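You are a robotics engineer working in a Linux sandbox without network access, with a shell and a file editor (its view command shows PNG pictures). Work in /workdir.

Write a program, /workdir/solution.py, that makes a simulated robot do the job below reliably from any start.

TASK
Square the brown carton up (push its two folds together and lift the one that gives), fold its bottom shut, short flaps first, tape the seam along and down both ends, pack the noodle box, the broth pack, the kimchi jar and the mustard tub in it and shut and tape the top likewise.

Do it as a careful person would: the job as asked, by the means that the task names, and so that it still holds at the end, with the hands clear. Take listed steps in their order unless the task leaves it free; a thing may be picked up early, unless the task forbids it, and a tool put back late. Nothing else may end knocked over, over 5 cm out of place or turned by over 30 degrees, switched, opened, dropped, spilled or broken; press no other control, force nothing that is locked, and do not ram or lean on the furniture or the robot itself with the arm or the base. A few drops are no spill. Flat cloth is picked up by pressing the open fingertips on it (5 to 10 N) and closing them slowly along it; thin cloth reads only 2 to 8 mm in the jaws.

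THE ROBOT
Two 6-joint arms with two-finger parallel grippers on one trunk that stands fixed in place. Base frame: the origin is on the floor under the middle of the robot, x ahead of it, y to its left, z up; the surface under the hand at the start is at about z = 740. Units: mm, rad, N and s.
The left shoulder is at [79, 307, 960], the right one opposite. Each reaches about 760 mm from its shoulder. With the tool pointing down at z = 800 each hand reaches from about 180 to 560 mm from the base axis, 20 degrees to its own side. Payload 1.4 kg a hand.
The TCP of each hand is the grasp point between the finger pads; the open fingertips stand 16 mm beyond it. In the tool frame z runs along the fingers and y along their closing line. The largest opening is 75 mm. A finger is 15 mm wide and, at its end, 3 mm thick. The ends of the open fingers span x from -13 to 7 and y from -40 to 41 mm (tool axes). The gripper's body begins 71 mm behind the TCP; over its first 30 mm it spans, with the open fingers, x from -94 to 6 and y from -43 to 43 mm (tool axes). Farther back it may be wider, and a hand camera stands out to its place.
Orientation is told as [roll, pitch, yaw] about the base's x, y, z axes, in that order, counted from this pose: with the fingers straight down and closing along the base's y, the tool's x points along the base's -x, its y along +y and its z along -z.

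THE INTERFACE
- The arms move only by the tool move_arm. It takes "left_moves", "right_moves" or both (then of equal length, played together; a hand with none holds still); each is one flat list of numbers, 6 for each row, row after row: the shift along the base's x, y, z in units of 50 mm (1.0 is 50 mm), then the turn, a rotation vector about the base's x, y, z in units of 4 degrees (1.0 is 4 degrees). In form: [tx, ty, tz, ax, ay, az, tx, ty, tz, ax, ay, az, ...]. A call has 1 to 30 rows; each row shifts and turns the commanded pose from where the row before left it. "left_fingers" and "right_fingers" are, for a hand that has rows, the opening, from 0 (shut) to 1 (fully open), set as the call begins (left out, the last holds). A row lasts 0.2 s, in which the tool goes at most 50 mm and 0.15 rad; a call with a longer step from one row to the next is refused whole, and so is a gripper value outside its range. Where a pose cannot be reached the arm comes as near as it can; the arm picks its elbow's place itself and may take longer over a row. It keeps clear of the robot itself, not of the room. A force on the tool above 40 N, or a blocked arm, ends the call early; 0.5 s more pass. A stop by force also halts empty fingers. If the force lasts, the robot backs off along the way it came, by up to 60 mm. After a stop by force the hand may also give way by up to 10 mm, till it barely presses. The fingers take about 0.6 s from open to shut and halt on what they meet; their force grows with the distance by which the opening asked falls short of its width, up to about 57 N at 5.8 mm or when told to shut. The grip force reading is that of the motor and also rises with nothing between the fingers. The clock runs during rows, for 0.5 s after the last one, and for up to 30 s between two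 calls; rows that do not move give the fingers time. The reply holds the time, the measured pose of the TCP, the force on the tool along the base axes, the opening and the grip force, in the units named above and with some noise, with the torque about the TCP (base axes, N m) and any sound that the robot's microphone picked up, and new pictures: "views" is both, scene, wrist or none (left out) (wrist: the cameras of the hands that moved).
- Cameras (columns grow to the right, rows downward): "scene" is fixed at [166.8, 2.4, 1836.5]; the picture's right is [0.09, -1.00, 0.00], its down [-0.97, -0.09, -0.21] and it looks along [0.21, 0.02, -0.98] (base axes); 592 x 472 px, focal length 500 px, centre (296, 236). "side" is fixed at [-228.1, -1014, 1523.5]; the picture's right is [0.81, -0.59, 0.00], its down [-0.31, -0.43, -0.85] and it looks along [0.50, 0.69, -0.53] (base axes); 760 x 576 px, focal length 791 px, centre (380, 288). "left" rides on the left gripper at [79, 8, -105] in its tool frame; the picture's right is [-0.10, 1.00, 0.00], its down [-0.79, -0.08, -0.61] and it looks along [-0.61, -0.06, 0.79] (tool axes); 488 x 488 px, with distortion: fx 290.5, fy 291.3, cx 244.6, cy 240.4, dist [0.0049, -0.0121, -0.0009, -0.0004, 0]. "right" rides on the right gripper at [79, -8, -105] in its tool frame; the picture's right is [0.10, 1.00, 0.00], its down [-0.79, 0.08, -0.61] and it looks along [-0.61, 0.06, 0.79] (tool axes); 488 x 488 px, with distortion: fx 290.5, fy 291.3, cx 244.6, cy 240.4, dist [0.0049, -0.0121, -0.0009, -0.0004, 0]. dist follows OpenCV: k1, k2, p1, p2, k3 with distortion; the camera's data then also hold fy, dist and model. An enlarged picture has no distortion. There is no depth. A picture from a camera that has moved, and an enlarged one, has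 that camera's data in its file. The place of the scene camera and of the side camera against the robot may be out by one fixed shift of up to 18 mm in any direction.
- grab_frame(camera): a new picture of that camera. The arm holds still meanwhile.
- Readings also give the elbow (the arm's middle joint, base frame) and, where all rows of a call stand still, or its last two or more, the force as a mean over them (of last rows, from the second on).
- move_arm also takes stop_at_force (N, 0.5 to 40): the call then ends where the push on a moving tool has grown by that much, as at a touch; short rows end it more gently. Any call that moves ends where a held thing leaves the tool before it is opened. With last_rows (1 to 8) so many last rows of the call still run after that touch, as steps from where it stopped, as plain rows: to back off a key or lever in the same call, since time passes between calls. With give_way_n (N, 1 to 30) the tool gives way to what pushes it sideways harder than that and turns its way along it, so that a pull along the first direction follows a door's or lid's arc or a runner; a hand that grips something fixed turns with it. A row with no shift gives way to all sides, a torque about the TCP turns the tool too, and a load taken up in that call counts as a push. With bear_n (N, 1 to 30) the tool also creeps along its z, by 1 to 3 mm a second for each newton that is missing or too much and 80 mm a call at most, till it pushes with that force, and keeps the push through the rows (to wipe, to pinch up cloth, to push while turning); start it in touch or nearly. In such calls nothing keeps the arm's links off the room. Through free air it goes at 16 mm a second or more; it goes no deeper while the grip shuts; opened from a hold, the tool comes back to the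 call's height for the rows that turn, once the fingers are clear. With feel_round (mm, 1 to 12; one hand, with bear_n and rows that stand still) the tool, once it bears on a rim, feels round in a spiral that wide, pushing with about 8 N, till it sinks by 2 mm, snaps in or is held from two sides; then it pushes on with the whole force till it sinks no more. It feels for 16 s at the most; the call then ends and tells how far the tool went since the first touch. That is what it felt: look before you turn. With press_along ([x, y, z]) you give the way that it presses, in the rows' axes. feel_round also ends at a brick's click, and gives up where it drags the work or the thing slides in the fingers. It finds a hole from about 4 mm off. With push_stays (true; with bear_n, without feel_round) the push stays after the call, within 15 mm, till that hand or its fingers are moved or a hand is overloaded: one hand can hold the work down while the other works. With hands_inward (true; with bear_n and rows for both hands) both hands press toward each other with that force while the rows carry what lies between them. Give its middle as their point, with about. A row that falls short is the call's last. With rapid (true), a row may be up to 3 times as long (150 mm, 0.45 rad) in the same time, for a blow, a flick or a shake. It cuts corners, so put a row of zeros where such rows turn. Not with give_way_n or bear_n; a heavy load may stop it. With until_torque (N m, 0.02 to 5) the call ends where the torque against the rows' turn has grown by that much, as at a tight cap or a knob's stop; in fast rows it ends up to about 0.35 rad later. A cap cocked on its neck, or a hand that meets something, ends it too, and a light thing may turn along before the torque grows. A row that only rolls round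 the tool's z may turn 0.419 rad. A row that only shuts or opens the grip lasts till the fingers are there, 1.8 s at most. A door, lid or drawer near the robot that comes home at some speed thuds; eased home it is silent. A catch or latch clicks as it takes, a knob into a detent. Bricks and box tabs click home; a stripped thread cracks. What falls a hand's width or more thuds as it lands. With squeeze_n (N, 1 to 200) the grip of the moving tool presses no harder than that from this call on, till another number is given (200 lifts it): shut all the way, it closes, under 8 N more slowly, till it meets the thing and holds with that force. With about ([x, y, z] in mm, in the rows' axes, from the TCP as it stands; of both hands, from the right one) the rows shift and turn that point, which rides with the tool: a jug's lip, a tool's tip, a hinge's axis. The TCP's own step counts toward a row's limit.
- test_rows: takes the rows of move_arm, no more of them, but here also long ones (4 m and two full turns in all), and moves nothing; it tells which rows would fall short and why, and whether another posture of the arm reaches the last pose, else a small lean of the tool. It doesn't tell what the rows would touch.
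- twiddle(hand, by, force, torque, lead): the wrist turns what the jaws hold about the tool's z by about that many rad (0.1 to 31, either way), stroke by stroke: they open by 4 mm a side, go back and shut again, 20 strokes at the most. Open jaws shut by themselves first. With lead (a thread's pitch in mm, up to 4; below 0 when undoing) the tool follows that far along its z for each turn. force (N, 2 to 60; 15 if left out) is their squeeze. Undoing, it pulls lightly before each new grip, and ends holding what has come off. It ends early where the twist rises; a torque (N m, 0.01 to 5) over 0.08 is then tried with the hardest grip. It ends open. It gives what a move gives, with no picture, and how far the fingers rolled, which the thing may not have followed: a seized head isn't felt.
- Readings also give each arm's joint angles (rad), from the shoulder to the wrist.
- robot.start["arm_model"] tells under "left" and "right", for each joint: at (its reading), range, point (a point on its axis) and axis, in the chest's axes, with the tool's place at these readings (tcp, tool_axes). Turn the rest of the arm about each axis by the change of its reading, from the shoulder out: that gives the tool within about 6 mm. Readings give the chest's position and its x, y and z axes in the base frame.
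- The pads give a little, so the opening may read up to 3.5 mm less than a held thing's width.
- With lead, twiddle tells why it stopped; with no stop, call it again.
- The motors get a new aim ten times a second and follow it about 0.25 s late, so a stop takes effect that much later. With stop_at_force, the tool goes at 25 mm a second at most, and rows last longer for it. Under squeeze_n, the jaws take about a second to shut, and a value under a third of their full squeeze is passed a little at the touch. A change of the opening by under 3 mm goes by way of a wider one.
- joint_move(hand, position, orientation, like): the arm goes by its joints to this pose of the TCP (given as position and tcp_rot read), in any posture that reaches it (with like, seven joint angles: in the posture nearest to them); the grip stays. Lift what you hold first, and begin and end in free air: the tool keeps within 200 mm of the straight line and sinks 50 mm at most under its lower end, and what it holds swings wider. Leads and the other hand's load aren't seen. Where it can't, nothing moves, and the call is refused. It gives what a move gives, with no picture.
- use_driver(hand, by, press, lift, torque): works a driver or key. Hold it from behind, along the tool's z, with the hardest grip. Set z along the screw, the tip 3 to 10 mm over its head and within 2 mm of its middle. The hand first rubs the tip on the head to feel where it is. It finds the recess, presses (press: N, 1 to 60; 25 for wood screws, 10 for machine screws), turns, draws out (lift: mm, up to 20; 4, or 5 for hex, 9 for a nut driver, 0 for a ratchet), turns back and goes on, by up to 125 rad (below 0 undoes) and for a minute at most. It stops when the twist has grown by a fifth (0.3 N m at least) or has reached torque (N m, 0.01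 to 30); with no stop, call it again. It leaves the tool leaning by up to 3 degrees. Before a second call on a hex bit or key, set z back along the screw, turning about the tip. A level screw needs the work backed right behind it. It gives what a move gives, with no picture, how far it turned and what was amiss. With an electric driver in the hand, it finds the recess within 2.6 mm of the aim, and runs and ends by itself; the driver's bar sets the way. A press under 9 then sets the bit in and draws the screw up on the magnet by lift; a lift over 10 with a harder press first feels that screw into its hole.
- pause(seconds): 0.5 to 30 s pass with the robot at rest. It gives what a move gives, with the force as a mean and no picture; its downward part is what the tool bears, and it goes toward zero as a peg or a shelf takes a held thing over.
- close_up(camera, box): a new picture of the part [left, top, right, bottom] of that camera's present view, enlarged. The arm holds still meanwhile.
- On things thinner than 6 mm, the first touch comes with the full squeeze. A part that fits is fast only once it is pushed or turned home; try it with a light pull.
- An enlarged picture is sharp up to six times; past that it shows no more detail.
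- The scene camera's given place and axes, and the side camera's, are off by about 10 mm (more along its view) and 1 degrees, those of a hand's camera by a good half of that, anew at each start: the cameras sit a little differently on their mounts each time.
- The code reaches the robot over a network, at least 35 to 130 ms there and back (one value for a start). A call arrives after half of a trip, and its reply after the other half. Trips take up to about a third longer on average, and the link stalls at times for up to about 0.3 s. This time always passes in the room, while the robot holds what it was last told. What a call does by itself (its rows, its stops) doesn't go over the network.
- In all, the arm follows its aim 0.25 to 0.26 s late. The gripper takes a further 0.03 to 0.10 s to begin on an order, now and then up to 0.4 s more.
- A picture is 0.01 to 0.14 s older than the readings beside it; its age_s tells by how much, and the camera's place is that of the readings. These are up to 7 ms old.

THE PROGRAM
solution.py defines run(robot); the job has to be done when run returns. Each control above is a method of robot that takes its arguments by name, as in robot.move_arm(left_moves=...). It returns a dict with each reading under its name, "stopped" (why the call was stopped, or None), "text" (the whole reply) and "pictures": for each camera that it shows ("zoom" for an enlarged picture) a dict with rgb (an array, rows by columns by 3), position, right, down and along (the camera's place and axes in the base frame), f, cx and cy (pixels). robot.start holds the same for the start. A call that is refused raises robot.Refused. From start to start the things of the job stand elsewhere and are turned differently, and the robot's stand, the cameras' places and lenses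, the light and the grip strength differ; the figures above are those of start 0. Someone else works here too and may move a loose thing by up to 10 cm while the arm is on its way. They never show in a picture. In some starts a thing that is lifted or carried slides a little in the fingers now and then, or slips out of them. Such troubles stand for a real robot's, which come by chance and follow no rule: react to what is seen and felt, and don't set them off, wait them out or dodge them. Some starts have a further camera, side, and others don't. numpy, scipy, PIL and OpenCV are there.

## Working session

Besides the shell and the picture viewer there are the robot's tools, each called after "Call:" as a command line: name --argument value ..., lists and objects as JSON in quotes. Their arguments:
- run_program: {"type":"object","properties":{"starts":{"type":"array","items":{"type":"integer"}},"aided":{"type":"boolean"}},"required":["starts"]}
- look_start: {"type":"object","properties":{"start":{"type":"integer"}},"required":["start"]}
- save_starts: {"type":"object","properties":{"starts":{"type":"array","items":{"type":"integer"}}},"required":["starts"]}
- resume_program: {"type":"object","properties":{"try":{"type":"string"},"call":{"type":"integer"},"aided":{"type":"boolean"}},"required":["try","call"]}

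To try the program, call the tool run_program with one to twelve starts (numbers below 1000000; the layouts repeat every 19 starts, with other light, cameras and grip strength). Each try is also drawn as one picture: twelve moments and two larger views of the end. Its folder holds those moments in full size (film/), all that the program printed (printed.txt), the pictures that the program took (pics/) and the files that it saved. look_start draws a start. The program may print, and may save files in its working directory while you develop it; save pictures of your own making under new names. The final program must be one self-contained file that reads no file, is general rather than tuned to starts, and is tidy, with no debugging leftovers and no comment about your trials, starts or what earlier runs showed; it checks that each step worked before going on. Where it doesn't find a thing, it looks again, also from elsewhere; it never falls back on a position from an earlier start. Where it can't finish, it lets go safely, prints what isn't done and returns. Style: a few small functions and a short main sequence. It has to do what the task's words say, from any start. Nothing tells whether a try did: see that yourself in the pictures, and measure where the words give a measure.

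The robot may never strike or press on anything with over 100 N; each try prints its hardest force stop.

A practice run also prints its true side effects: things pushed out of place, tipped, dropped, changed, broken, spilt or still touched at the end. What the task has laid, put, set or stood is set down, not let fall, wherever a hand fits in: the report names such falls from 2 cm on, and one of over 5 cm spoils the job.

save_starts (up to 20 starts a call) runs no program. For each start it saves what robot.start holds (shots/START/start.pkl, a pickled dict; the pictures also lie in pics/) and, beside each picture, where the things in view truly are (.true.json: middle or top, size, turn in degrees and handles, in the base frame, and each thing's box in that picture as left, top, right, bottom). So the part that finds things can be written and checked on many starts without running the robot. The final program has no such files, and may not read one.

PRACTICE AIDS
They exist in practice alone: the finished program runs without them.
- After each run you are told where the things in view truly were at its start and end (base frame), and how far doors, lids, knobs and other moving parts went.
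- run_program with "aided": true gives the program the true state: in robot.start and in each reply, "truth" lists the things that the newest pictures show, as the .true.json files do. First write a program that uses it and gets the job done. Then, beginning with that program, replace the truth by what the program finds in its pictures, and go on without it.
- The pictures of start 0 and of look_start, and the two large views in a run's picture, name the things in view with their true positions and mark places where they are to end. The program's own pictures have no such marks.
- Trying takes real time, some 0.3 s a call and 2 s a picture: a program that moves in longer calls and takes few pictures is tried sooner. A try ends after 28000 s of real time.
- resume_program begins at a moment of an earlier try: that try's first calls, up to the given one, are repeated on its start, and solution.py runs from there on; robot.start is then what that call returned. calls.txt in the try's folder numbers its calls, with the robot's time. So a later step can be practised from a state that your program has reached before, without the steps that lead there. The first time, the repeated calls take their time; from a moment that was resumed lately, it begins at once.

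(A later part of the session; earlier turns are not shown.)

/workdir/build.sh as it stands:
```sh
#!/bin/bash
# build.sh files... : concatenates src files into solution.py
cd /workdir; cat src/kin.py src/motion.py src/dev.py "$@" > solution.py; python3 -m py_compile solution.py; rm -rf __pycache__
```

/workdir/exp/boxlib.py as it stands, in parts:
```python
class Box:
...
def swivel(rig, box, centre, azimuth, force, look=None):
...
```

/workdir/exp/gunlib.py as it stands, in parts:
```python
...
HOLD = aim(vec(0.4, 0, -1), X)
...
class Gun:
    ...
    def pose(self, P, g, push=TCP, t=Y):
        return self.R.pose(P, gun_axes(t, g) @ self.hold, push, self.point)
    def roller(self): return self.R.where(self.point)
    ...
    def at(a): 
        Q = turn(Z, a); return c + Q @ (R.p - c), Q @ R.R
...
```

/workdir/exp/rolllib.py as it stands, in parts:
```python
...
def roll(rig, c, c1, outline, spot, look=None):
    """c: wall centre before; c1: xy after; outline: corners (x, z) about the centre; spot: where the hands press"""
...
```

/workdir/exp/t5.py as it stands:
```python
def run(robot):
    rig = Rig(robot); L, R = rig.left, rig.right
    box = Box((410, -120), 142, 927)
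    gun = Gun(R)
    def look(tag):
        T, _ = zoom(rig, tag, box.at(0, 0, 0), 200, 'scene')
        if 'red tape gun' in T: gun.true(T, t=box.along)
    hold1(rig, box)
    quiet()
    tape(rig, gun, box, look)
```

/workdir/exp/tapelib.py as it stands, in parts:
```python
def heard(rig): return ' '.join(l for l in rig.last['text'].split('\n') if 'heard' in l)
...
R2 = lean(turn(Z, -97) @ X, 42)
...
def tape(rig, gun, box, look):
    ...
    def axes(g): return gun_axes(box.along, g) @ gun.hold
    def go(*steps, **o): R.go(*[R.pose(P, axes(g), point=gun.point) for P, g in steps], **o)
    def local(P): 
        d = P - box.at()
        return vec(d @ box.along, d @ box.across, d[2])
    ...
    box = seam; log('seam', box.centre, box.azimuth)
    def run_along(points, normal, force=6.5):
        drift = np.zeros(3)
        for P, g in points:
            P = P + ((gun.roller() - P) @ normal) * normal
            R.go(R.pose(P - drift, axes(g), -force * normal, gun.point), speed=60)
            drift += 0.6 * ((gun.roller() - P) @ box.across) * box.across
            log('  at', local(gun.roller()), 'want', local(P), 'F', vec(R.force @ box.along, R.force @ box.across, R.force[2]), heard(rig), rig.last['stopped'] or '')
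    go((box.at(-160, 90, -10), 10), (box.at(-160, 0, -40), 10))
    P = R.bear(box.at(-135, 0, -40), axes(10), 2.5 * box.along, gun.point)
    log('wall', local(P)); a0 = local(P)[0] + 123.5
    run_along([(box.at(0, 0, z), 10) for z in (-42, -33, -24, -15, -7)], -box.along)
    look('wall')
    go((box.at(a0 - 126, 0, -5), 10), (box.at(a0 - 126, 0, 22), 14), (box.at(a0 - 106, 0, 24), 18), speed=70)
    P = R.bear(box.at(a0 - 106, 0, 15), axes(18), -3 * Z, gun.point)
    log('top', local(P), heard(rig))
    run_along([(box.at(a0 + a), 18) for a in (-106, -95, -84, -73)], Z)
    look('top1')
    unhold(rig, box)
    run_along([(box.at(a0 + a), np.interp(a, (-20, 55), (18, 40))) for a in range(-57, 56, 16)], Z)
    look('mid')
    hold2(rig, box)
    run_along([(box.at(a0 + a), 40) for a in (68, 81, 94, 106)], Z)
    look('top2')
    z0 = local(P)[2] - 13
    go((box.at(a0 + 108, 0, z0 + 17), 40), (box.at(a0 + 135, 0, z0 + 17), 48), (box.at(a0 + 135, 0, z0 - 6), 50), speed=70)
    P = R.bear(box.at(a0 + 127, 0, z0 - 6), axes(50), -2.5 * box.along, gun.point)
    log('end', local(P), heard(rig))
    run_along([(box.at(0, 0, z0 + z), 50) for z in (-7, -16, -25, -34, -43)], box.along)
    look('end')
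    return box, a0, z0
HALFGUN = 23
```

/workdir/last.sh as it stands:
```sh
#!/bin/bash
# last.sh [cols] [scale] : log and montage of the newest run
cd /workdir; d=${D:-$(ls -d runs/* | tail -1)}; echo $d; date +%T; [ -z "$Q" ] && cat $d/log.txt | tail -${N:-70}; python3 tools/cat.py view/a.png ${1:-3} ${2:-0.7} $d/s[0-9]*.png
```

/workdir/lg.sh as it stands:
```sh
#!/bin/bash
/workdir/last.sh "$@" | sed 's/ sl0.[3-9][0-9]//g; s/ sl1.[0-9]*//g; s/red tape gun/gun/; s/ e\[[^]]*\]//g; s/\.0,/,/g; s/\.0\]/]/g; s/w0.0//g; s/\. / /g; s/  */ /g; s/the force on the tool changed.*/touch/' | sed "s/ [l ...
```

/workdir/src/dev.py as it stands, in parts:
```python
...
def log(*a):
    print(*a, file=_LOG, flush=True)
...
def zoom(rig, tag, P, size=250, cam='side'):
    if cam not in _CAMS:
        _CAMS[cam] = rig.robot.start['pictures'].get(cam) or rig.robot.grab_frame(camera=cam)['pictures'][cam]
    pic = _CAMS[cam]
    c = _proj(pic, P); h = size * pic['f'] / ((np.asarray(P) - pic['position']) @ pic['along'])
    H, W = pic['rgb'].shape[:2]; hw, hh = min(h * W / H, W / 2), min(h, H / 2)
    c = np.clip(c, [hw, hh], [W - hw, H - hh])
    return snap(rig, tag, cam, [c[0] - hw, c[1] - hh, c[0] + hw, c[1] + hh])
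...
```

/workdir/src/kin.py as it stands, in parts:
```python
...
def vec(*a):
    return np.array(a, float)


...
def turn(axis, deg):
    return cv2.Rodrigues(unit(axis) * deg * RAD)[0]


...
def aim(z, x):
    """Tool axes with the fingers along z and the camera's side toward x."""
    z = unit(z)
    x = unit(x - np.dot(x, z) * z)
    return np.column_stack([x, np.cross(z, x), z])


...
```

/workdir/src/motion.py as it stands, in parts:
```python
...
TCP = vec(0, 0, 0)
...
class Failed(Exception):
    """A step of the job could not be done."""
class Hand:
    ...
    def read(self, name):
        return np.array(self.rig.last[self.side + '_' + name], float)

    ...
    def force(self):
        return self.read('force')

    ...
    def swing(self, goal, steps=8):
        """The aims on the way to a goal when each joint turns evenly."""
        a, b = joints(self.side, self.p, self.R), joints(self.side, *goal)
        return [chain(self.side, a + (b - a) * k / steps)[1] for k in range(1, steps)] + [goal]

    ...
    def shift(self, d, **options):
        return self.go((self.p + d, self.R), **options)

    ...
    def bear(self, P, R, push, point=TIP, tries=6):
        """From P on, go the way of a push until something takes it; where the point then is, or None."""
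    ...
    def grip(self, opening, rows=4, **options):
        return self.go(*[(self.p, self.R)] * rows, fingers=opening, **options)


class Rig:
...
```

Call:
resume_program --try "052_start6" --call 105 --aided true

```text
start 6: the program crashed; ended at 219 s after 54 calls; force stops 0; side effects: carton back bottom is still touched; tape gun is still touched; picture: runs/055_start6/film.png
truly, at the start (base frame, mm): brown carton middle [396.0, -35.0, 742.0], turned -90.0 degrees; noodle box middle [411.0, 259.0, 757.0], turned -8.0 degrees; brown carton inside top [346.0, -35.0, 818.0], turned -90.0 degrees; broth pack middle [429.0, 158.0, 772.0], turned -113.0 degrees; kimchi jar middle [604.0, 205.0, 770.0], turned -64.0 degrees; mustard tub middle [568.0, 332.0, 760.0], turned -113.0 degrees; brown carton front bottom flap middle [302.0, -35.0, 742.0], turned to 0.0 degrees (shut 90.0, open 0.0); brown carton left bottom flap middle [306.0, 0.0, 748.0], turned to 0.0 degrees (shut 90.0, open 0.0); brown carton back bottom flap middle [301.0, -185.0, 751.0], turned to 0.0 degrees (shut 90.0, open 0.0); brown carton left wall middle [396.0, 0.0, 748.0], turned to 2.0 degrees (shut 90.0, open 0.0); brown carton right bottom flap middle [305.0, -220.0, 744.0], turned to -0.0 degrees (shut 90.0, open 0.0); brown carton back wall middle [395.0, -185.0, 751.0], turned to 178.0 degrees (shut 90.0, open 0.0); splash pan middle [375.0, 410.0, 749.0], turned -78.0 degrees; brown carton right wall middle [395.0, -221.0, 744.0], turned to 2.0 degrees (shut 90.0, open 0.0); brown carton left top flap middle [486.0, -1.0, 748.0], turned to 0.0 degrees (shut 90.0, open 0.0); brown carton front top flap middle [490.0, -36.0, 742.0], turned to 0.0 degrees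 (shut 90.0, open 0.0)
truly, at the end (base frame, mm): brown carton middle [364.0, -181.0, 871.0], turned -34.0 degrees; noodle box middle [411.0, 259.0, 757.0], turned -8.0 degrees; broth pack middle [432.0, 161.0, 772.0], turned -112.0 degrees; kimchi jar middle [604.0, 205.0, 770.0], turned -64.0 degrees; mustard tub middle [568.0, 332.0, 760.0], turned -113.0 degrees; brown carton back bottom flap middle [434.0, -89.0, 927.0], turned to 90.5 degrees (shut 90.0, open 0.0); brown carton right bottom flap middle [472.0, -159.0, 919.0], turned to 95.7 degrees (shut 90.0, open 0.0); red tape gun middle [319.0, -60.0, 1061.0], turned -37.0 degrees; brown carton front bottom flap middle [385.0, -149.0, 927.0], turned to 90.2 degrees (shut 90.0, open 0.0); brown carton back wall middle [455.0, -57.0, 871.0], turned to 92.5 degrees (shut 90.0, open 0.0); brown carton left bottom flap middle [347.0, -79.0, 922.0], turned to 91.8 degrees (shut 90.0, open 0.0); brown carton right wall middle [503.0, -181.0, 871.0], turned to 87.5 degrees (shut 90.0, open 0.0); brown carton left wall middle [316.0, -57.0, 871.0], turned to 87.5 degrees (shut 90.0, open 0.0); brown carton back top flap middle [453.0, -59.0, 778.0], turned to 3.5 degrees (shut 90.0, open 0.0); brown carton right top flap middle [502.0, -181.0, 781.0], turned to -0.0 degrees (shut 90.0, open 0.0); brown carton front top flap middle [363.0, -182.0, 778.0], turned to -1.7 degrees (shut 90.0, open 0.0)
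truly, parts that move: brown carton front bottom flap turns from 90 (shut) to 0 (open) degrees: 0 at the start, 0 to 90.4 on the way, 90.2 at the end; brown carton left bottom flap turns from 90 (shut) to 0 (open) degrees: 0 at the start, 0 to 91.8 on the way, 91.8 at the end; brown carton back bottom flap turns from 90 (shut) to 0 (open) degrees: 0 at the start, 0 to 90.5 on the way, 90.5 at the end; brown carton left wall turns from 90 (shut) to 0 (open) degrees: 2 at the start, 2 to 87.5 on the way, 87.5 at the end; brown carton right bottom flap turns from 90 (shut) to 0 (open) degrees: -0 at the start, -0 to 95.7 on the way, 95.7 at the end; brown carton back wall turns from 90 (shut) to 0 (open) degrees: 178 at the start, 92.5 to 178 on the way, 92.5 at the end; brown carton right wall turns from 90 (shut) to 0 (open) degrees: 2 at the start, 2 to 87.5 on the way, 87.5 at the end; brown carton left top flap turns from 90 (shut) to 0 (open) degrees: 0 at the start, 0 to 0 on the way, 0 at the end
Traceback (most recent call last):
  File "solution.py", line 470, in run
    tape(rig, gun, box, look)
    ~~~~^^^^^^^^^^^^^^^^^^^^^
  File "solution.py", line 456, in tape
    log('end', local(P), heard(rig))
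               ~~~~~^^^
  File "solution.py", line 417, in local
    d = P - box.at()
        ~~^~~~~~~~~~
TypeError: unsupported operand type(s) for -: 'NoneType' and 'float'
```

```bash
cd /workdir; W=200 ./lg.sh 3 0.8 | cut -c1-220 | tail -62
```

```text
runs/055_start6
00:00:45
 t157.1 l p[ 380 -101 1049] er0.6 F[-2 2 -1.] w75.1 
 t160.1 l p[377 -99 946] er6.4 F[ 0 -0 10.] w75.1 
 t162.7 l p[374 -95 932] er13.5 F[-1 1 22.] w41.1 
side [ 44.8 99.7 -12.6] [-0.8 -2.6 -4.4]
side [-72.7 89.5 -13.2] [-2.8 -2.8 -4.7]
TRUTH side rW=88 lW=88 bW=92 lB=92 rB=94 fB=90 bB=90 brown carton [363, -183, 871] yaw-34.0 tilt90 gun [403, -252, 1070] yaw-46.0 tilt87
roller true [ 403.8 -260.7 919.9] read [ 405.3 -247.7 916.7] g 23 lean -3
seam [ 413.3 -114.9] 146.93420790547913
wall [-110.7 -1.2 -38.6]
 at [-106.5 -0.4 -39.5] want [-110.7 -0 -42 ] F [-4.4 0.9 -5.7] heard: rip 
 at [-105.9 0.2 -30.8] want [-106.5 -0 -33 ] F [-7 1.2 -6.3] 
 at [-106.1 0.1 -22.3] want [-105.9 0 -24 ] F [-7.4 0.4 -5.5] 
 at [-106.2 0.9 -12.8] want [-106.1 -0 -15 ] F [-6.9 -0.1 -5.2] heard: rip 
 at [-105.8 -0 -3.8] want [-106.2 0 -7 ] F [-5.5 2.6 -3.6] 
TRUTH wall rW=88 lW=88 bW=92 lB=92 rB=94 fB=90 bB=90 brown carton [362, -183, 871] yaw-34.0 tilt90 gun [528, -196, 1075] yaw-46.0 tilt87
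roller true [ 508.5 -192.6 926.7] read [ 501.9 -172.6 923.2] g 14 lean -2
top [-89.2 7.2 10.7] heard: rip
 at [-90.1 5.4 8.6] want [-93.2 0 10.7] F [0.9 1.2 0.8] 
 at [-88.1 1.9 8.2] want [-82.2 0 8.6] F [-0.8 1.2 2.4] 
 at [-79 0.4 8.4] want [-71.2 0 8.2] F [ 1 1 -0.4] 
 at [-67.9 0.1 8.4] want [-60.2 -0 8.4] F [-1.8 -0.6 2.3] heard: rip 
TRUTH top1 rW=88 lW=88 bW=92 lB=92 rB=94 fB=90 bB=90 brown carton [362, -183, 871] yaw-34.0 tilt90 gun [474, -157, 1091] yaw-44.0 tilt86
roller true [ 472.8 -166.9 940.4] read [ 470.1 -152 935.4] g 22 lean -2
 at [-49.5 5.2 8.8] want [-44.2 -0 8.5] F [-1 -1 1.1] heard: rip 
 at [-33.6 4.2 8.7] want [-28.2 0 8.8] F [-0.9 -0.6 1.5] heard: rip 
 at [-20.1 0.8 8.5] want [-12.2 -0 8.7] F [-1.1 -0.3 1.1] 
 at [-1.3 0.7 7.6] want [ 3.8 -0 8.5] F [-0.7 -1.7 0.4] heard: rip 
 at [14.9 0.9 6.2] want [19.8 -0 7.6] F [-0.9 -0.3 1.5] heard: rip 
 at [30.3 0.9 4.7] want [35.8 -0 6.2] F [-0.1 -0.8 3.5] heard: rip 
 at [46.6 -1.3 3.3] want [51.8 0 4.7] F [-0.1 -0.7 1.5] heard: rip 
 at [64 -0.4 1.9] want [67.8 -0 3.3] F [-1.3 -0 2 ] heard: rip 
TRUTH mid rW=88 lW=88 bW=92 lB=92 rB=94 fB=90 bB=90 bT=1 brown carton [362, -184, 871] yaw-34.0 tilt90 gun [317, -54, 1077] yaw-39.0 tilt86
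roller true [362 -94 939.7] read [359.9 -79.7 928.9] g 44 lean -0
 at [75.2 3.7 1.6] want [80.8 -0 1.6] F [-0.5 -1.1 1.2] heard: rip 
 at [87.4 4.3 1.2] want [93.8 0 1.6] F [0.2 1.3 0.6] 
 at [99.2 1.7 0.9] want [106.8 -0 1.2] F [-0.8 0.2 1.4] heard: rip 
 at [109.2 0.7 0.6] want [118.8 0 0.9] F [ 0.4 -0.4 1.3] 
TRUTH top2 rW=88 lW=88 bW=92 lB=92 rB=96 fB=90 bB=90 bT=1 brown carton [362, -184, 871] yaw-34.0 tilt90 gun [276, -29, 1075] yaw-38.0 tilt86
roller true [323.4 -71.6 939.3] read [321.4 -55.9 927.6] g 46 lean -0
(756, 1422, 3)
```

View /workdir/view/a.png

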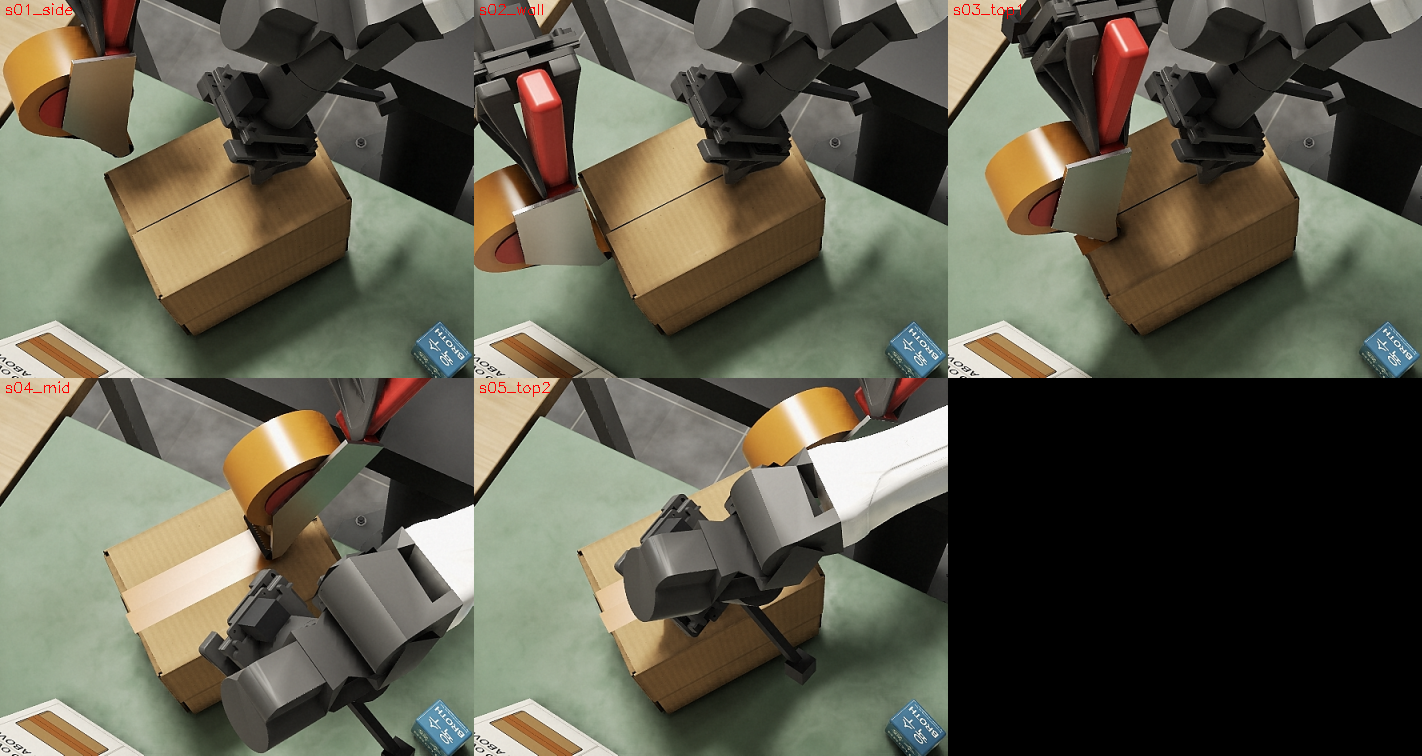

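```bash
cd /workdir; python3 - <<'EOF'
s=open('exp/tapelib.py').read()
a=s.index("    z0 = local(P)[2] - 13"); b=s.index('    return box, a0, z0')
s=s[:a]+'''    z0 = local(gun.roller())[2] - 9.5
    go((box.at(a0 + 108, 0, z0 + 22), 43), (box.at(a0 + 142, 0, z0 + 22), 50), (box.at(a0 + 142, 0, z0 - 12), 52), speed=70)
    look('over')
    P = R.bear(box.at(a0 + 127, 0, z0 - 12), axes(52), -2.5 * box.along, gun.point, 3)
    log('end', local(P), heard(rig))
    run_along([(box.at(0, 0, z0 + z), 52) for z in (-10, -18, -26, -34, -42, -48)], box.along)
    look('end')
    run_along([(box.at(0, 0, z0 - 48), g) for g in (44, 36, 28, 20)], box.along, 4)
    look('cut')
    go((gun.roller() + 20 * box.along, 25)); log(heard(rig))
    go((gun.roller() + 110 * Z, 30)); log(heard(rig))
    look('away')
'''+s[b:]
open('exp/tapelib.py','w').write(s)
s=open('exp/t5.py').read()
s=s.replace("T, _ = zoom(rig, tag, box.at(0, 0, 0), 200, 'scene')","if tag in ('side', 'wall', 'top1', 'mid', 'top2'): return\n        T, _ = zoom(rig, tag, box.at(90, 0, 0), 150, 'scene')")
open('exp/t5.py','w').write(s)
EOF
./build.sh exp/gunlib.py exp/flaplib.py exp/boxlib.py exp/tapelib.py exp/t5.py
```

```text
(no output)
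```

Call:
resume_program --try "052_start6" --call 105 --aided true

```text
start 6: the program ran to its end; ended at 229 s after 61 calls; force stops 0; side effects: carton back bottom is still touched; tape gun is still touched; picture: runs/056_start6/film.png
truly, at the start (base frame, mm): brown carton middle [396.0, -35.0, 742.0], turned -90.0 degrees; noodle box middle [411.0, 259.0, 757.0], turned -8.0 degrees; brown carton inside top [346.0, -35.0, 818.0], turned -90.0 degrees; broth pack middle [429.0, 158.0, 772.0], turned -113.0 degrees; kimchi jar middle [604.0, 205.0, 770.0], turned -64.0 degrees; mustard tub middle [568.0, 332.0, 760.0], turned -113.0 degrees; brown carton front bottom flap middle [302.0, -35.0, 742.0], turned to 0.0 degrees (shut 90.0, open 0.0); brown carton left bottom flap middle [306.0, 0.0, 748.0], turned to 0.0 degrees (shut 90.0, open 0.0); brown carton back bottom flap middle [301.0, -185.0, 751.0], turned to 0.0 degrees (shut 90.0, open 0.0); brown carton left wall middle [396.0, 0.0, 748.0], turned to 2.0 degrees (shut 90.0, open 0.0); brown carton right bottom flap middle [305.0, -220.0, 744.0], turned to -0.0 degrees (shut 90.0, open 0.0); brown carton back wall middle [395.0, -185.0, 751.0], turned to 178.0 degrees (shut 90.0, open 0.0); splash pan middle [375.0, 410.0, 749.0], turned -78.0 degrees; brown carton right wall middle [395.0, -221.0, 744.0], turned to 2.0 degrees (shut 90.0, open 0.0); brown carton left top flap middle [486.0, -1.0, 748.0], turned to 0.0 degrees (shut 90.0, open 0.0); brown carton front top flap middle [490.0, -36.0, 742.0], turned to 0.0 degrees (shut 90.0, open 0.0)
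truly, at the end (base frame, mm): brown carton middle [421.0, -185.0, 871.0], turned -31.0 degrees; noodle box middle [411.0, 259.0, 757.0], turned -8.0 degrees; broth pack middle [432.0, 161.0, 772.0], turned -112.0 degrees; kimchi jar middle [604.0, 205.0, 770.0], turned -64.0 degrees; mustard tub middle [568.0, 332.0, 760.0], turned -113.0 degrees; brown carton back bottom flap middle [486.0, -90.0, 926.0], turned to 90.5 degrees (shut 90.0, open 0.0); red tape gun middle [379.0, -124.0, 1151.0], turned -79.0 degrees; brown carton right bottom flap middle [527.0, -158.0, 919.0], turned to 95.4 degrees (shut 90.0, open 0.0); brown carton front bottom flap middle [441.0, -152.0, 926.0], turned to 90.2 degrees (shut 90.0, open 0.0); brown carton back wall middle [506.0, -57.0, 871.0], turned to 92.4 degrees (shut 90.0, open 0.0); brown carton left bottom flap middle [399.0, -84.0, 921.0], turned to 91.8 degrees (shut 90.0, open 0.0); brown carton right wall middle [559.0, -179.0, 871.0], turned to 87.6 degrees (shut 90.0, open 0.0); brown carton left wall middle [368.0, -63.0, 871.0], turned to 87.6 degrees (shut 90.0, open 0.0); brown carton back top flap middle [503.0, -61.0, 777.0], turned to 7.6 degrees (shut 90.0, open 0.0); brown carton right top flap middle [558.0, -178.0, 781.0], turned to 1.4 degrees (shut 90.0, open 0.0); brown carton front top flap middle [424.0, -181.0, 777.0], turned to 7.9 degrees (shut 90.0, open 0.0)
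truly, parts that move: brown carton front bottom flap turns from 90 (shut) to 0 (open) degrees: 0 at the start, 0 to 90.4 on the way, 90.2 at the end; brown carton left bottom flap turns from 90 (shut) to 0 (open) degrees: 0 at the start, 0 to 91.8 on the way, 91.8 at the end; brown carton back bottom flap turns from 90 (shut) to 0 (open) degrees: 0 at the start, 0 to 90.5 on the way, 90.5 at the end; brown carton left wall turns from 90 (shut) to 0 (open) degrees: 2 at the start, 2 to 87.6 on the way, 87.6 at the end; brown carton right bottom flap turns from 90 (shut) to 0 (open) degrees: -0 at the start, -0 to 95.4 on the way, 95.4 at the end; brown carton back wall turns from 90 (shut) to 0 (open) degrees: 178 at the start, 92.4 to 178 on the way, 92.4 at the end; brown carton right wall turns from 90 (shut) to 0 (open) degrees: 2 at the start, 2 to 87.6 on the way, 87.6 at the end; brown carton left top flap turns from 90 (shut) to 0 (open) degrees: 0 at the start, 0 to 0 on the way, 0 at the end
```

```bash
cd /workdir; W=200 ./lg.sh 3 0.8 | cut -c1-220 | tail -27
```

```text
 at [64.6 0.4 1.8] want [67.5 -0 3.1] F [ 0.2 -0.6 1.6] heard: rip 
 at [75.6 5 1.1] want [80.5 0 1.5] F [-0.5 -1.3 1.9] heard: rip 
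 at [86.2 4.5 0.8] want [93.5 -0 1.1] F [-0.8 -0 1.9] 
 at [97.1 2.3 0.8] want [106.5 -0 0.8] F [-1.1 0.2 0.5] heard: rip 
 at [111 -0.2 0.9] want [118.5 -0 0.8] F [-0.8 1 0.1] heard: rip 
TRUTH over rW=88 lW=88 bW=92 lB=92 rB=95 fB=90 bB=90 fT=2 brown carton [362, -185, 871] yaw-34.0 tilt90 gun [217, 8, 1046] yaw-36.0 tilt88
roller true [288.3 -43.4 925 ] read [288 -31.7 912.3] g 57 lean 2
end [126.2 -8.8 -7.1] 
 at [91.9 17.1 6.2] want [126.2 0 -18.6] F [-1.2 0.6 -3.4] 
 at [47.2 20.6 0.3] want [ 91.9 0 -26.6] F [ 0.8 -2 -3.7] heard: snap 
 at [ 9.8 -5.7 -1.1] want [ 47.2 0 -34.6] F [8.6 4.6 0.6] 
 at [-16.9 -17.9 -7.4] want [ 9.8 0 -42.6] F [13 -0.1 -2.9] 
 at [-29 -31.2 -9.5] want [-16.9 -0 -50.6] F [19.6 0.6 -0.4] 
 at [-68.3 23.6 -17.9] want [-29 0 -56.6] F [-0.1 -1.1 -4.5] 
TRUTH end rW=88 lW=88 bW=92 lB=92 rB=95 fB=90 bB=90 fT=-1 bT=4 brown carton [373, -185, 871] yaw-33.0 tilt90 gun [353, -122, 1035] yaw-74.0 tilt75
roller true [ 384.7 -228.4 933 ] read [ 457.7 -171.7 909.1] g 64 lean -29
 at [-83 -0.9 -39.1] want [-68.3 0 -56.6] F [21.8 14.1 0.2] 
 at [-68.8 -11.1 -50.9] want [-83 0 -56.6] F [26 19.1 2.4] 
 at [-38.5 -8.9 -53.9] want [-68.8 0 -56.6] F [21.9 9.6 0.1] 
 at [-17 3.9 -55.3] want [-38.5 -0 -56.6] F [17.2 7.2 -4.3] 
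TRUTH cut rW=88 lW=88 bW=92 lB=92 rB=95 fB=90 bB=90 rT=1 bT=17 brown carton [433, -174, 871] yaw-31.0 tilt91 gun [408, -140, 1038] yaw-83.0 tilt58
roller true [ 383.1 -200.8 902.9] read [ 425.6 -127.2 871.7] g 30 lean -24


TRUTH away rW=88 lW=88 bW=92 lB=92 rB=95 fB=90 bB=90 rT=1 fT=8 bT=8 brown carton [421, -185, 871] yaw-31.0 tilt90 gun [379, -124, 1151] yaw-79.0 tilt66
roller true [ 370.4 -187.5 1015 ] read [ 419.9 -122.4 989.5] g 36 lean -24
(756, 1422, 3)
```

View /workdir/view/a.png

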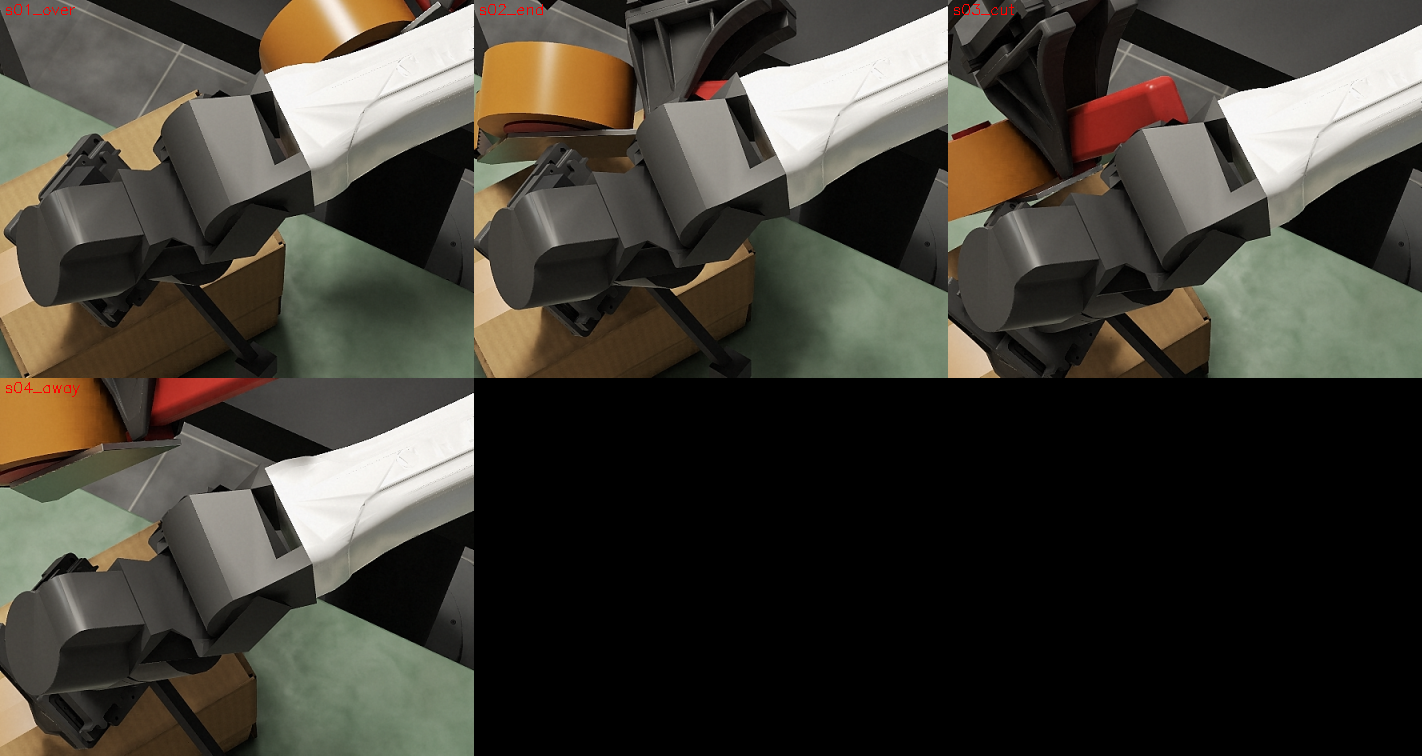

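```bash
cd /workdir; grep -c rip runs/056_start6/log.txt; python3 - <<'EOF'
s=open('exp/tapelib.py').read()
a=s.index("    def run_along"); b=s.index('    go((box.at(-160, 90')
s=s[:a]+'''    drift = np.zeros(3)
    def run_along(points, normal, force=6.5):
        nonlocal drift
        drift = drift - (drift @ normal) * normal
        start = gun.roller()
        for P, g in points:
            P = P + ((gun.roller() - P) @ normal) * normal
            R.go(R.pose(P - drift, axes(g), -force * normal, gun.point), speed=60)
            miss = gun.roller() - P
            drift = np.clip(drift + 0.5 * (miss - (miss @ normal) * normal), -15, 15)
            log('  at', local(gun.roller()), 'want', local(P), 'F', vec(R.force @ box.along, R.force @ box.across, R.force[2]), heard(rig), rig.last['stopped'] or '')
            if abs((gun.roller() - start) @ normal) > 25: raise Failed('off')
'''+s[b:]
a=s.index("    go((box.at(a0 + 108"); b=s.index("    look('end')")
s=s[:a]+'''    go((box.at(a0 + 108, 0, z0 + 22), 43), (box.at(a0 + 140, 0, z0 + 22), 50), (box.at(a0 + 140, 0, z0 - 22), 50), speed=70)
    drift = gun.roller() - box.at(a0 + 140, 0, z0 - 22)
    log('hang', drift)
    look('over')
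    P = R.bear(box.at(a0 + 122, 0, z0 - 22) - drift, axes(50), -1.5 * box.along, gun.point, 3)
    log('end', local(P), heard(rig))
    run_along([(box.at(0, 0, z0 - 18), 50)], box.along, 3.5)
    run_along([(box.at(0, 0, z0 + z), 50) for z in (-16, -24, -32, -40, -48)], box.along)
'''+s[b:]
open('exp/tapelib.py','w').write(s)
s=open('exp/t5.py').read()
s=s.replace("box.at(90, 0, 0), 150, 'scene')","box.at(90, 0, 0), 200, 'scene')")
open('exp/t5.py','w').write(s)
EOF
./build.sh exp/gunlib.py exp/flaplib.py exp/boxlib.py exp/tapelib.py exp/t5.py
```

```text
13
```

Call:
resume_program --try "052_start6" --call 105 --aided true

```text
start 6: the program ran to its end; ended at 226 s after 61 calls; force stops 0; side effects: carton back bottom is still touched; tape gun is still touched; picture: runs/057_start6/film.png
truly, at the start (base frame, mm): brown carton middle [396.0, -35.0, 742.0], turned -90.0 degrees; noodle box middle [411.0, 259.0, 757.0], turned -8.0 degrees; brown carton inside top [346.0, -35.0, 818.0], turned -90.0 degrees; broth pack middle [429.0, 158.0, 772.0], turned -113.0 degrees; kimchi jar middle [604.0, 205.0, 770.0], turned -64.0 degrees; mustard tub middle [568.0, 332.0, 760.0], turned -113.0 degrees; brown carton front bottom flap middle [302.0, -35.0, 742.0], turned to 0.0 degrees (shut 90.0, open 0.0); brown carton left bottom flap middle [306.0, 0.0, 748.0], turned to 0.0 degrees (shut 90.0, open 0.0); brown carton back bottom flap middle [301.0, -185.0, 751.0], turned to 0.0 degrees (shut 90.0, open 0.0); brown carton left wall middle [396.0, 0.0, 748.0], turned to 2.0 degrees (shut 90.0, open 0.0); brown carton right bottom flap middle [305.0, -220.0, 744.0], turned to -0.0 degrees (shut 90.0, open 0.0); brown carton back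 wall middle [395.0, -185.0, 751.0], turned to 178.0 degrees (shut 90.0, open 0.0); splash pan middle [375.0, 410.0, 749.0], turned -78.0 degrees; brown carton right wall middle [395.0, -221.0, 744.0], turned to 2.0 degrees (shut 90.0, open 0.0); brown carton left top flap middle [486.0, -1.0, 748.0], turned to 0.0 degrees (shut 90.0, open 0.0); brown carton front top flap middle [490.0, -36.0, 742.0], turned to 0.0 degrees (shut 90.0, open 0.0)
truly, at the end (base frame, mm): brown carton middle [366.0, -188.0, 871.0], turned -33.0 degrees; noodle box middle [411.0, 259.0, 757.0], turned -8.0 degrees; broth pack middle [432.0, 161.0, 772.0], turned -112.0 degrees; kimchi jar middle [604.0, 205.0, 770.0], turned -64.0 degrees; mustard tub middle [568.0, 332.0, 760.0], turned -113.0 degrees; brown carton back bottom flap middle [434.0, -95.0, 927.0], turned to 90.5 degrees (shut 90.0, open 0.0); brown carton right bottom flap middle [473.0, -165.0, 919.0], turned to 96.0 degrees (shut 90.0, open 0.0); red tape gun middle [271.0, -9.0, 1151.0], turned -39.0 degrees; brown carton front bottom flap middle [386.0, -156.0, 927.0], turned to 90.2 degrees (shut 90.0, open 0.0); brown carton back wall middle [455.0, -63.0, 871.0], turned to 92.5 degrees (shut 90.0, open 0.0); brown carton left bottom flap middle [348.0, -87.0, 922.0], turned to 91.8 degrees (shut 90.0, open 0.0); brown carton right wall middle [504.0, -187.0, 871.0], turned to 87.5 degrees (shut 90.0, open 0.0); brown carton left wall middle [316.0, -64.0, 871.0], turned to 87.5 degrees (shut 90.0, open 0.0); brown carton back top flap middle [455.0, -63.0, 778.0], turned to 0.4 degrees (shut 90.0, open 0.0); brown carton right top flap middle [504.0, -187.0, 781.0], turned to -0.0 degrees (shut 90.0, open 0.0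); brown carton front top flap middle [366.0, -187.0, 778.0], turned to 1.7 degrees (shut 90.0, open 0.0)
truly, parts that move: brown carton front bottom flap turns from 90 (shut) to 0 (open) degrees: 0 at the start, 0 to 90.4 on the way, 90.2 at the end; brown carton left bottom flap turns from 90 (shut) to 0 (open) degrees: 0 at the start, 0 to 91.8 on the way, 91.8 at the end; brown carton back bottom flap turns from 90 (shut) to 0 (open) degrees: 0 at the start, 0 to 90.5 on the way, 90.5 at the end; brown carton left wall turns from 90 (shut) to 0 (open) degrees: 2 at the start, 2 to 87.5 on the way, 87.5 at the end; brown carton right bottom flap turns from 90 (shut) to 0 (open) degrees: -0 at the start, -0 to 96 on the way, 96 at the end; brown carton back wall turns from 90 (shut) to 0 (open) degrees: 178 at the start, 92.5 to 178 on the way, 92.5 at the end; brown carton right wall turns from 90 (shut) to 0 (open) degrees: 2 at the start, 2 to 87.5 on the way, 87.5 at the end; brown carton left top flap turns from 90 (shut) to 0 (open) degrees: 0 at the start, 0 to 0 on the way, 0 at the end
```

```bash
cd /workdir; W=200 ./lg.sh 4 0.6 | cut -c1-220 | tail -48
```

```text
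side [-72 90 -13.5] [-1.5 -2.9 -1.9]
seam [ 413.3 -115 ] 146.58733676828913
wall [-111 -1.2 -38.6]
 at [-106.7 -0.9 -38.9] want [-111 -0 -42.] F [-7.3 0.3 -2.9] heard: rip 
 at [-106.3 -0.2 -32.8] want [-106.7 -0 -33 ] F [-7.1 0.4 -5.7] 
 at [-106.1 0.4 -23.3] want [-106.3 0 -24 ] F [-8.6 0.3 -4.8] 
 at [-105.9 0.2 -15.4] want [-106.1 0 -15 ] F [-5.5 0.8 -5.8] heard: rip 
 at [-105.9 0.8 -6.5] want [-105.9 0 -7 ] F [-7.2 -0.2 -6.4] 
top [-88.1 7.8 10.5] heard: rip
 at [-92.5 5.4 8.4] want [-93.5 0 10.5] F [1 1.5 2 ] 
 at [-89.8 1.1 8.1] want [-82.5 -0 8.4] F [-0.9 0.5 0.6] 
 at [-77.4 1.5 8.2] want [-71.5 0 8.1] F [-0.4 0.1 2.4] 
 at [-62.1 1.1 8.3] want [-60.5 -0 8.2] F [-1.7 -0.7 1.8] heard: rip 
 at [-43.4 2.3 8.7] want [-44.5 -0 8.4] F [-0.3 -0.5 0.3] heard: rip 
 at [-29 2 8.4] want [-28.5 0 8.7] F [-0.5 -0.3 1.2] 
 at [-13.3 -0.2 8.1] want [-12.5 0 8.4] F [-1.3 -1 2.5] heard: rip 
 at [ 3.6 -0.1 7.4] want [ 3.5 -0 8.1] F [-1.5 -0.1 0.9] heard: rip 
 at [21.1 0.1 5.9] want [19.5 -0 7.4] F [-0.7 0 2 ] heard: rip 
 at [36 -0.3 4.5] want [35.5 -0 5.9] F [-0.2 -2.1 1.6] heard: rip 
 at [52 -0.1 2.9] want [51.5 0 4.5] F [-0.6 1.3 1.3] 
 at [67.2 0.2 1.5] want [67.5 -0 2.9] F [-0.3 -1.7 1.8] heard: rip 
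 at [78 -0.6 1.2] want [80.5 0 1.4] F [-1.3 1.1 0.5] heard: rip 
 at [93.2 -0.4 1.2] want [93.5 0 1.2] F [-0.6 0.5 0.8] heard: rip 
 at [105.5 0 0.6] want [106.5 0 1.2] F [-1.2 1 0.8] 
 at [117.7 -0.3 0.8] want [118.5 -0 0.6] F [-0.4 0.9 0.2] heard: rip 
hang [ 4.1 -0.8 5.4]
TRUTH over rW=88 lW=88 bW=92 lB=92 rB=96 fB=90 bB=90 fT=2 brown carton [361, -186, 871] yaw-34.0 tilt90 gun [222, 6, 1038] yaw-36.0 tilt89
roller true [289.2 -44 913.8] read [290.1 -31.8 901.7] g 55 lean 1
end [133.6 -2.9 -30.4] 
 at [131.9 -2.7 -25.9] want [133.6 0 -26.7] F [ 4.9 0.1 -4.8] heard: rip 
 at [128.7 -1.3 -24.1] want [131.9 -0 -24.7] F [ 9.7 1.8 -3.1] 
 at [125.2 -0.3 -31 ] want [128.7 0 -32.7] F [ 8.6 -0.5 -2.7] heard: rip 
 at [125.3 -1.3 -40 ] want [125.2 0 -40.7] F [ 8.5 -0.6 -2.3] 
 at [125 -1.6 -48 ] want [125.3 0 -48.7] F [ 9.5 0.8 -1.8] 
 at [125.3 -1.4 -56.3] want [125 0 -56.7] F [ 8.6 -0.5 -2.9] heard: rip 
TRUTH end rW=88 lW=88 bW=92 lB=92 rB=96 fB=90 bB=90 fT=2 brown carton [365, -189, 871] yaw-33.0 tilt90 gun [240, -9, 1008] yaw-35.0 tilt90
roller true [305.2 -51.9 879.6] read [309.5 -44.8 870.7] g 52 lean 3
 at [127.8 -3 -58.6] want [125.3 0 -56.7] F [ 7.2 -0.5 -3.6] 
 at [131 -1.9 -55.6] want [127.8 -0 -56.7] F [ 6.6 -1.8 -4.5] heard: snap 
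 at [134.7 -4.5 -52.7] want [131 0 -56.7] F [ 6.8 -1.5 -4 ] 
 at [138.2 -11.5 -47.5] want [134.7 0 -56.7] F [ 9.1 -0.8 1.6] 
TRUTH cut rW=88 lW=88 bW=92 lB=92 rB=96 fB=90 bB=90 fT=2 brown carton [366, -188, 871] yaw-33.0 tilt90 gun [296, -42, 1033] yaw-31.0 tilt91
roller true [301 -40.7 882.8] read [304.2 -29.3 879.5] g 22 lean 3


TRUTH away rW=88 lW=88 bW=92 lB=92 rB=96 fB=90 bB=90 fT=2 brown carton [366, -188, 871] yaw-33.0 tilt90 gun [271, -9, 1151] yaw-39.0 tilt88
roller true [ 296.1 -33.1 1005.4] read [296.5 -17.2 998.9] g 34 lean -0
(283, 1420, 3)
```

```bash
cd /workdir
tail -3 runs/057_start6/calls.txt; ls runs/057_start6 runs/057_start6/film
```

```text
164 224.5 s move_arm
165 225.7 s move_arm
166 225.8 s close_up
runs/057_start6:
calls.txt
film
film.png
log.txt
pics
printed.txt
s01_over.png
s02_end.png
s03_cut.png
s04_away.png
solution.py

runs/057_start6/film:
00_153s.png
01_163s.png
02_163s.png
03_172s.png
04_181s.png
05_193s.png
06_193s.png
07_203s.png
08_212s.png
09_223s.png
10_223s.png
11_226s.png
```

View /workdir/runs/057_start6/film.png

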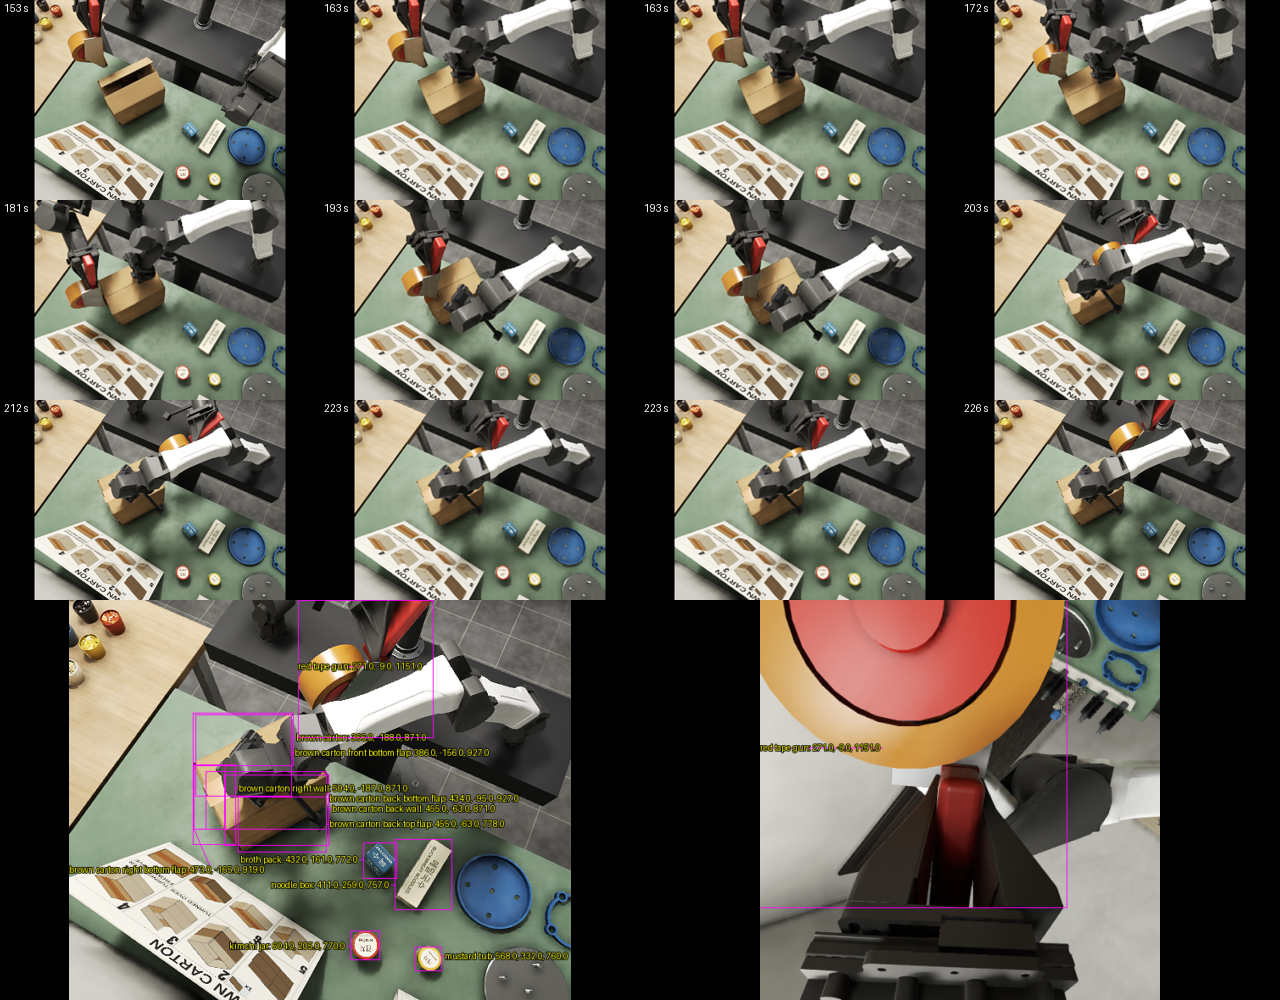

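```bash
cd /workdir; cat > exp/r2.py <<'EOF'
def run(robot):
    rig = Rig(robot); L, R = rig.left, rig.right
    box = Box((410, -125), 147, 927)
    gun = Gun(R)
    L.p, L.R = L.pose(box.at(-35, -20, 0), R2, -22 * Z)
    def look(tag): zoom(rig, tag, box.at(0, 0, -60), 260, 'side')
    L.go(L.pose(box.at(-35, -20, 2), R2), L.pose(box.at(-35, -60, 50), R2), speed=100)
    L.go(*L.swing((vec(380, 250, 1000), aim((0.3, -0.3, -1), -X))))
    R.go(gun.pose(box.at(-60, 190, 110), 25, t=box.along))
    N = turn(Z, 51) @ HOLD; P = vec(492, -448, 767)
    R.go(*R.swing(R.pose(P + 150 * Z, N, point=TCP), 12))
    R.go(R.pose(P + 15 * Z, N, point=TCP), speed=120)
    R.weight = 0
    R.go(R.pose(P, N, point=TCP), speed=40)
    R.grip(0.8); R.shift(120 * Z)
    zoom(rig, 'tape', box.at(0, 0, -20), 130, 'side')
    zoom(rig, 'tape', box.at(0, 0, -20), 130, 'scene')
    swivel(rig, box, (380, -100), 90, 4)
    look('back')
    zoom(rig, 'tape', box.at(0, 0, -20), 130, 'side')
    zoom(rig, 'tape', box.at(0, 0, -20), 130, 'scene')
    roll(rig, vec(380, -100, 871), vec(440, -100, 0), [(x, z) for x in (-78.5, 78.5) for z in (59.5, -131)], vec(0, 0, 8), look)
    look('lying')
EOF
sed -i 's/4\.5/6/g' exp/rolllib.py
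./build.sh exp/gunlib.py exp/flaplib.py exp/boxlib.py exp/tapelib.py exp/rolllib.py exp/r2.py
```

```text
(no output)
```

Call:
resume_program --try "057_start6" --call 166 --aided true

```text
start 6: the program ran to its end; ended at 282 s after 35 calls; force stops 1, the hardest at 40 N; side effects: none; picture: runs/058_start6/film.png
truly, at the start (base frame, mm): brown carton middle [396.0, -35.0, 742.0], turned -90.0 degrees; noodle box middle [411.0, 259.0, 757.0], turned -8.0 degrees; brown carton inside top [346.0, -35.0, 818.0], turned -90.0 degrees; broth pack middle [429.0, 158.0, 772.0], turned -113.0 degrees; kimchi jar middle [604.0, 205.0, 770.0], turned -64.0 degrees; mustard tub middle [568.0, 332.0, 760.0], turned -113.0 degrees; brown carton front bottom flap middle [302.0, -35.0, 742.0], turned to 0.0 degrees (shut 90.0, open 0.0); brown carton left bottom flap middle [306.0, 0.0, 748.0], turned to 0.0 degrees (shut 90.0, open 0.0); brown carton back bottom flap middle [301.0, -185.0, 751.0], turned to 0.0 degrees (shut 90.0, open 0.0); brown carton left wall middle [396.0, 0.0, 748.0], turned to 2.0 degrees (shut 90.0, open 0.0); brown carton right bottom flap middle [305.0, -220.0, 744.0], turned to -0.0 degrees (shut 90.0, open 0.0); brown carton back wall middle [395.0, -185.0, 751.0], turned to 178.0 degrees (shut 90.0, open 0.0); splash pan middle [375.0, 410.0, 749.0], turned -78.0 degrees; brown carton right wall middle [395.0, -221.0, 744.0], turned to 2.0 degrees (shut 90.0, open 0.0); brown carton left top flap middle [486.0, -1.0, 748.0], turned to 0.0 degrees (shut 90.0, open 0.0); brown carton front top flap middle [490.0, -36.0, 742.0], turned to 0.0 degrees (shut 90.0, open 0.0)
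truly, at the end (base frame, mm): brown carton middle [358.0, -97.0, 871.0], turned -86.0 degrees; noodle box middle [411.0, 259.0, 757.0], turned -8.0 degrees; brown carton inside top [435.0, -92.0, 921.0], turned -86.0 degrees; broth pack middle [432.0, 162.0, 772.0], turned -112.0 degrees; kimchi jar middle [604.0, 205.0, 770.0], turned -64.0 degrees; mustard tub middle [568.0, 332.0, 760.0], turned -113.0 degrees; brown carton left wall middle [428.0, 16.0, 871.0], turned to 87.5 degrees (shut 90.0, open 0.0); brown carton right wall middle [443.0, -207.0, 871.0], turned to 87.5 degrees (shut 90.0, open 0.0); brown carton left bottom flap middle [429.0, -22.0, 922.0], turned to 91.2 degrees (shut 90.0, open 0.0); brown carton right bottom flap middle [441.0, -169.0, 921.0], turned to 93.9 degrees (shut 90.0, open 0.0); brown carton left top flap middle [428.0, 15.0, 782.0], turned to 1.5 degrees (shut 90.0, open 0.0); brown carton right top flap middle [442.0, -208.0, 782.0], turned to -1.3 degrees (shut 90.0, open 0.0); brown carton front bottom flap middle [396.0, -95.0, 927.0], turned to 90.2 degrees (shut 90.0, open 0.0); brown carton back bottom flap middle [474.0, -96.0, 927.0], turned to 90.4 degrees (shut 90.0, open 0.0); brown carton back wall middle [512.0, -93.0, 871.0], turned to 92.5 degrees (shut 90.0, open 0.0); red tape gun middle [498.0, -408.0, 769.0], turned 57.0 degrees
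truly, parts that move: brown carton front bottom flap turns from 90 (shut) to 0 (open) degrees: 0 at the start, 0 to 90.4 on the way, 90.2 at the end; brown carton left bottom flap turns from 90 (shut) to 0 (open) degrees: 0 at the start, 0 to 91.8 on the way, 91.2 at the end; brown carton back bottom flap turns from 90 (shut) to 0 (open) degrees: 0 at the start, 0 to 90.5 on the way, 90.4 at the end; brown carton left wall turns from 90 (shut) to 0 (open) degrees: 2 at the start, 2 to 87.5 on the way, 87.5 at the end; brown carton right bottom flap turns from 90 (shut) to 0 (open) degrees: -0 at the start, -0 to 96 on the way, 93.9 at the end; brown carton back wall turns from 90 (shut) to 0 (open) degrees: 178 at the start, 92.5 to 178 on the way, 92.5 at the end; brown carton right wall turns from 90 (shut) to 0 (open) degrees: 2 at the start, 2 to 87.5 on the way, 87.5 at the end; brown carton left top flap turns from 90 (shut) to 0 (open) degrees: 0 at the start, 0 to 1.5 on the way, 1.5 at the end
```

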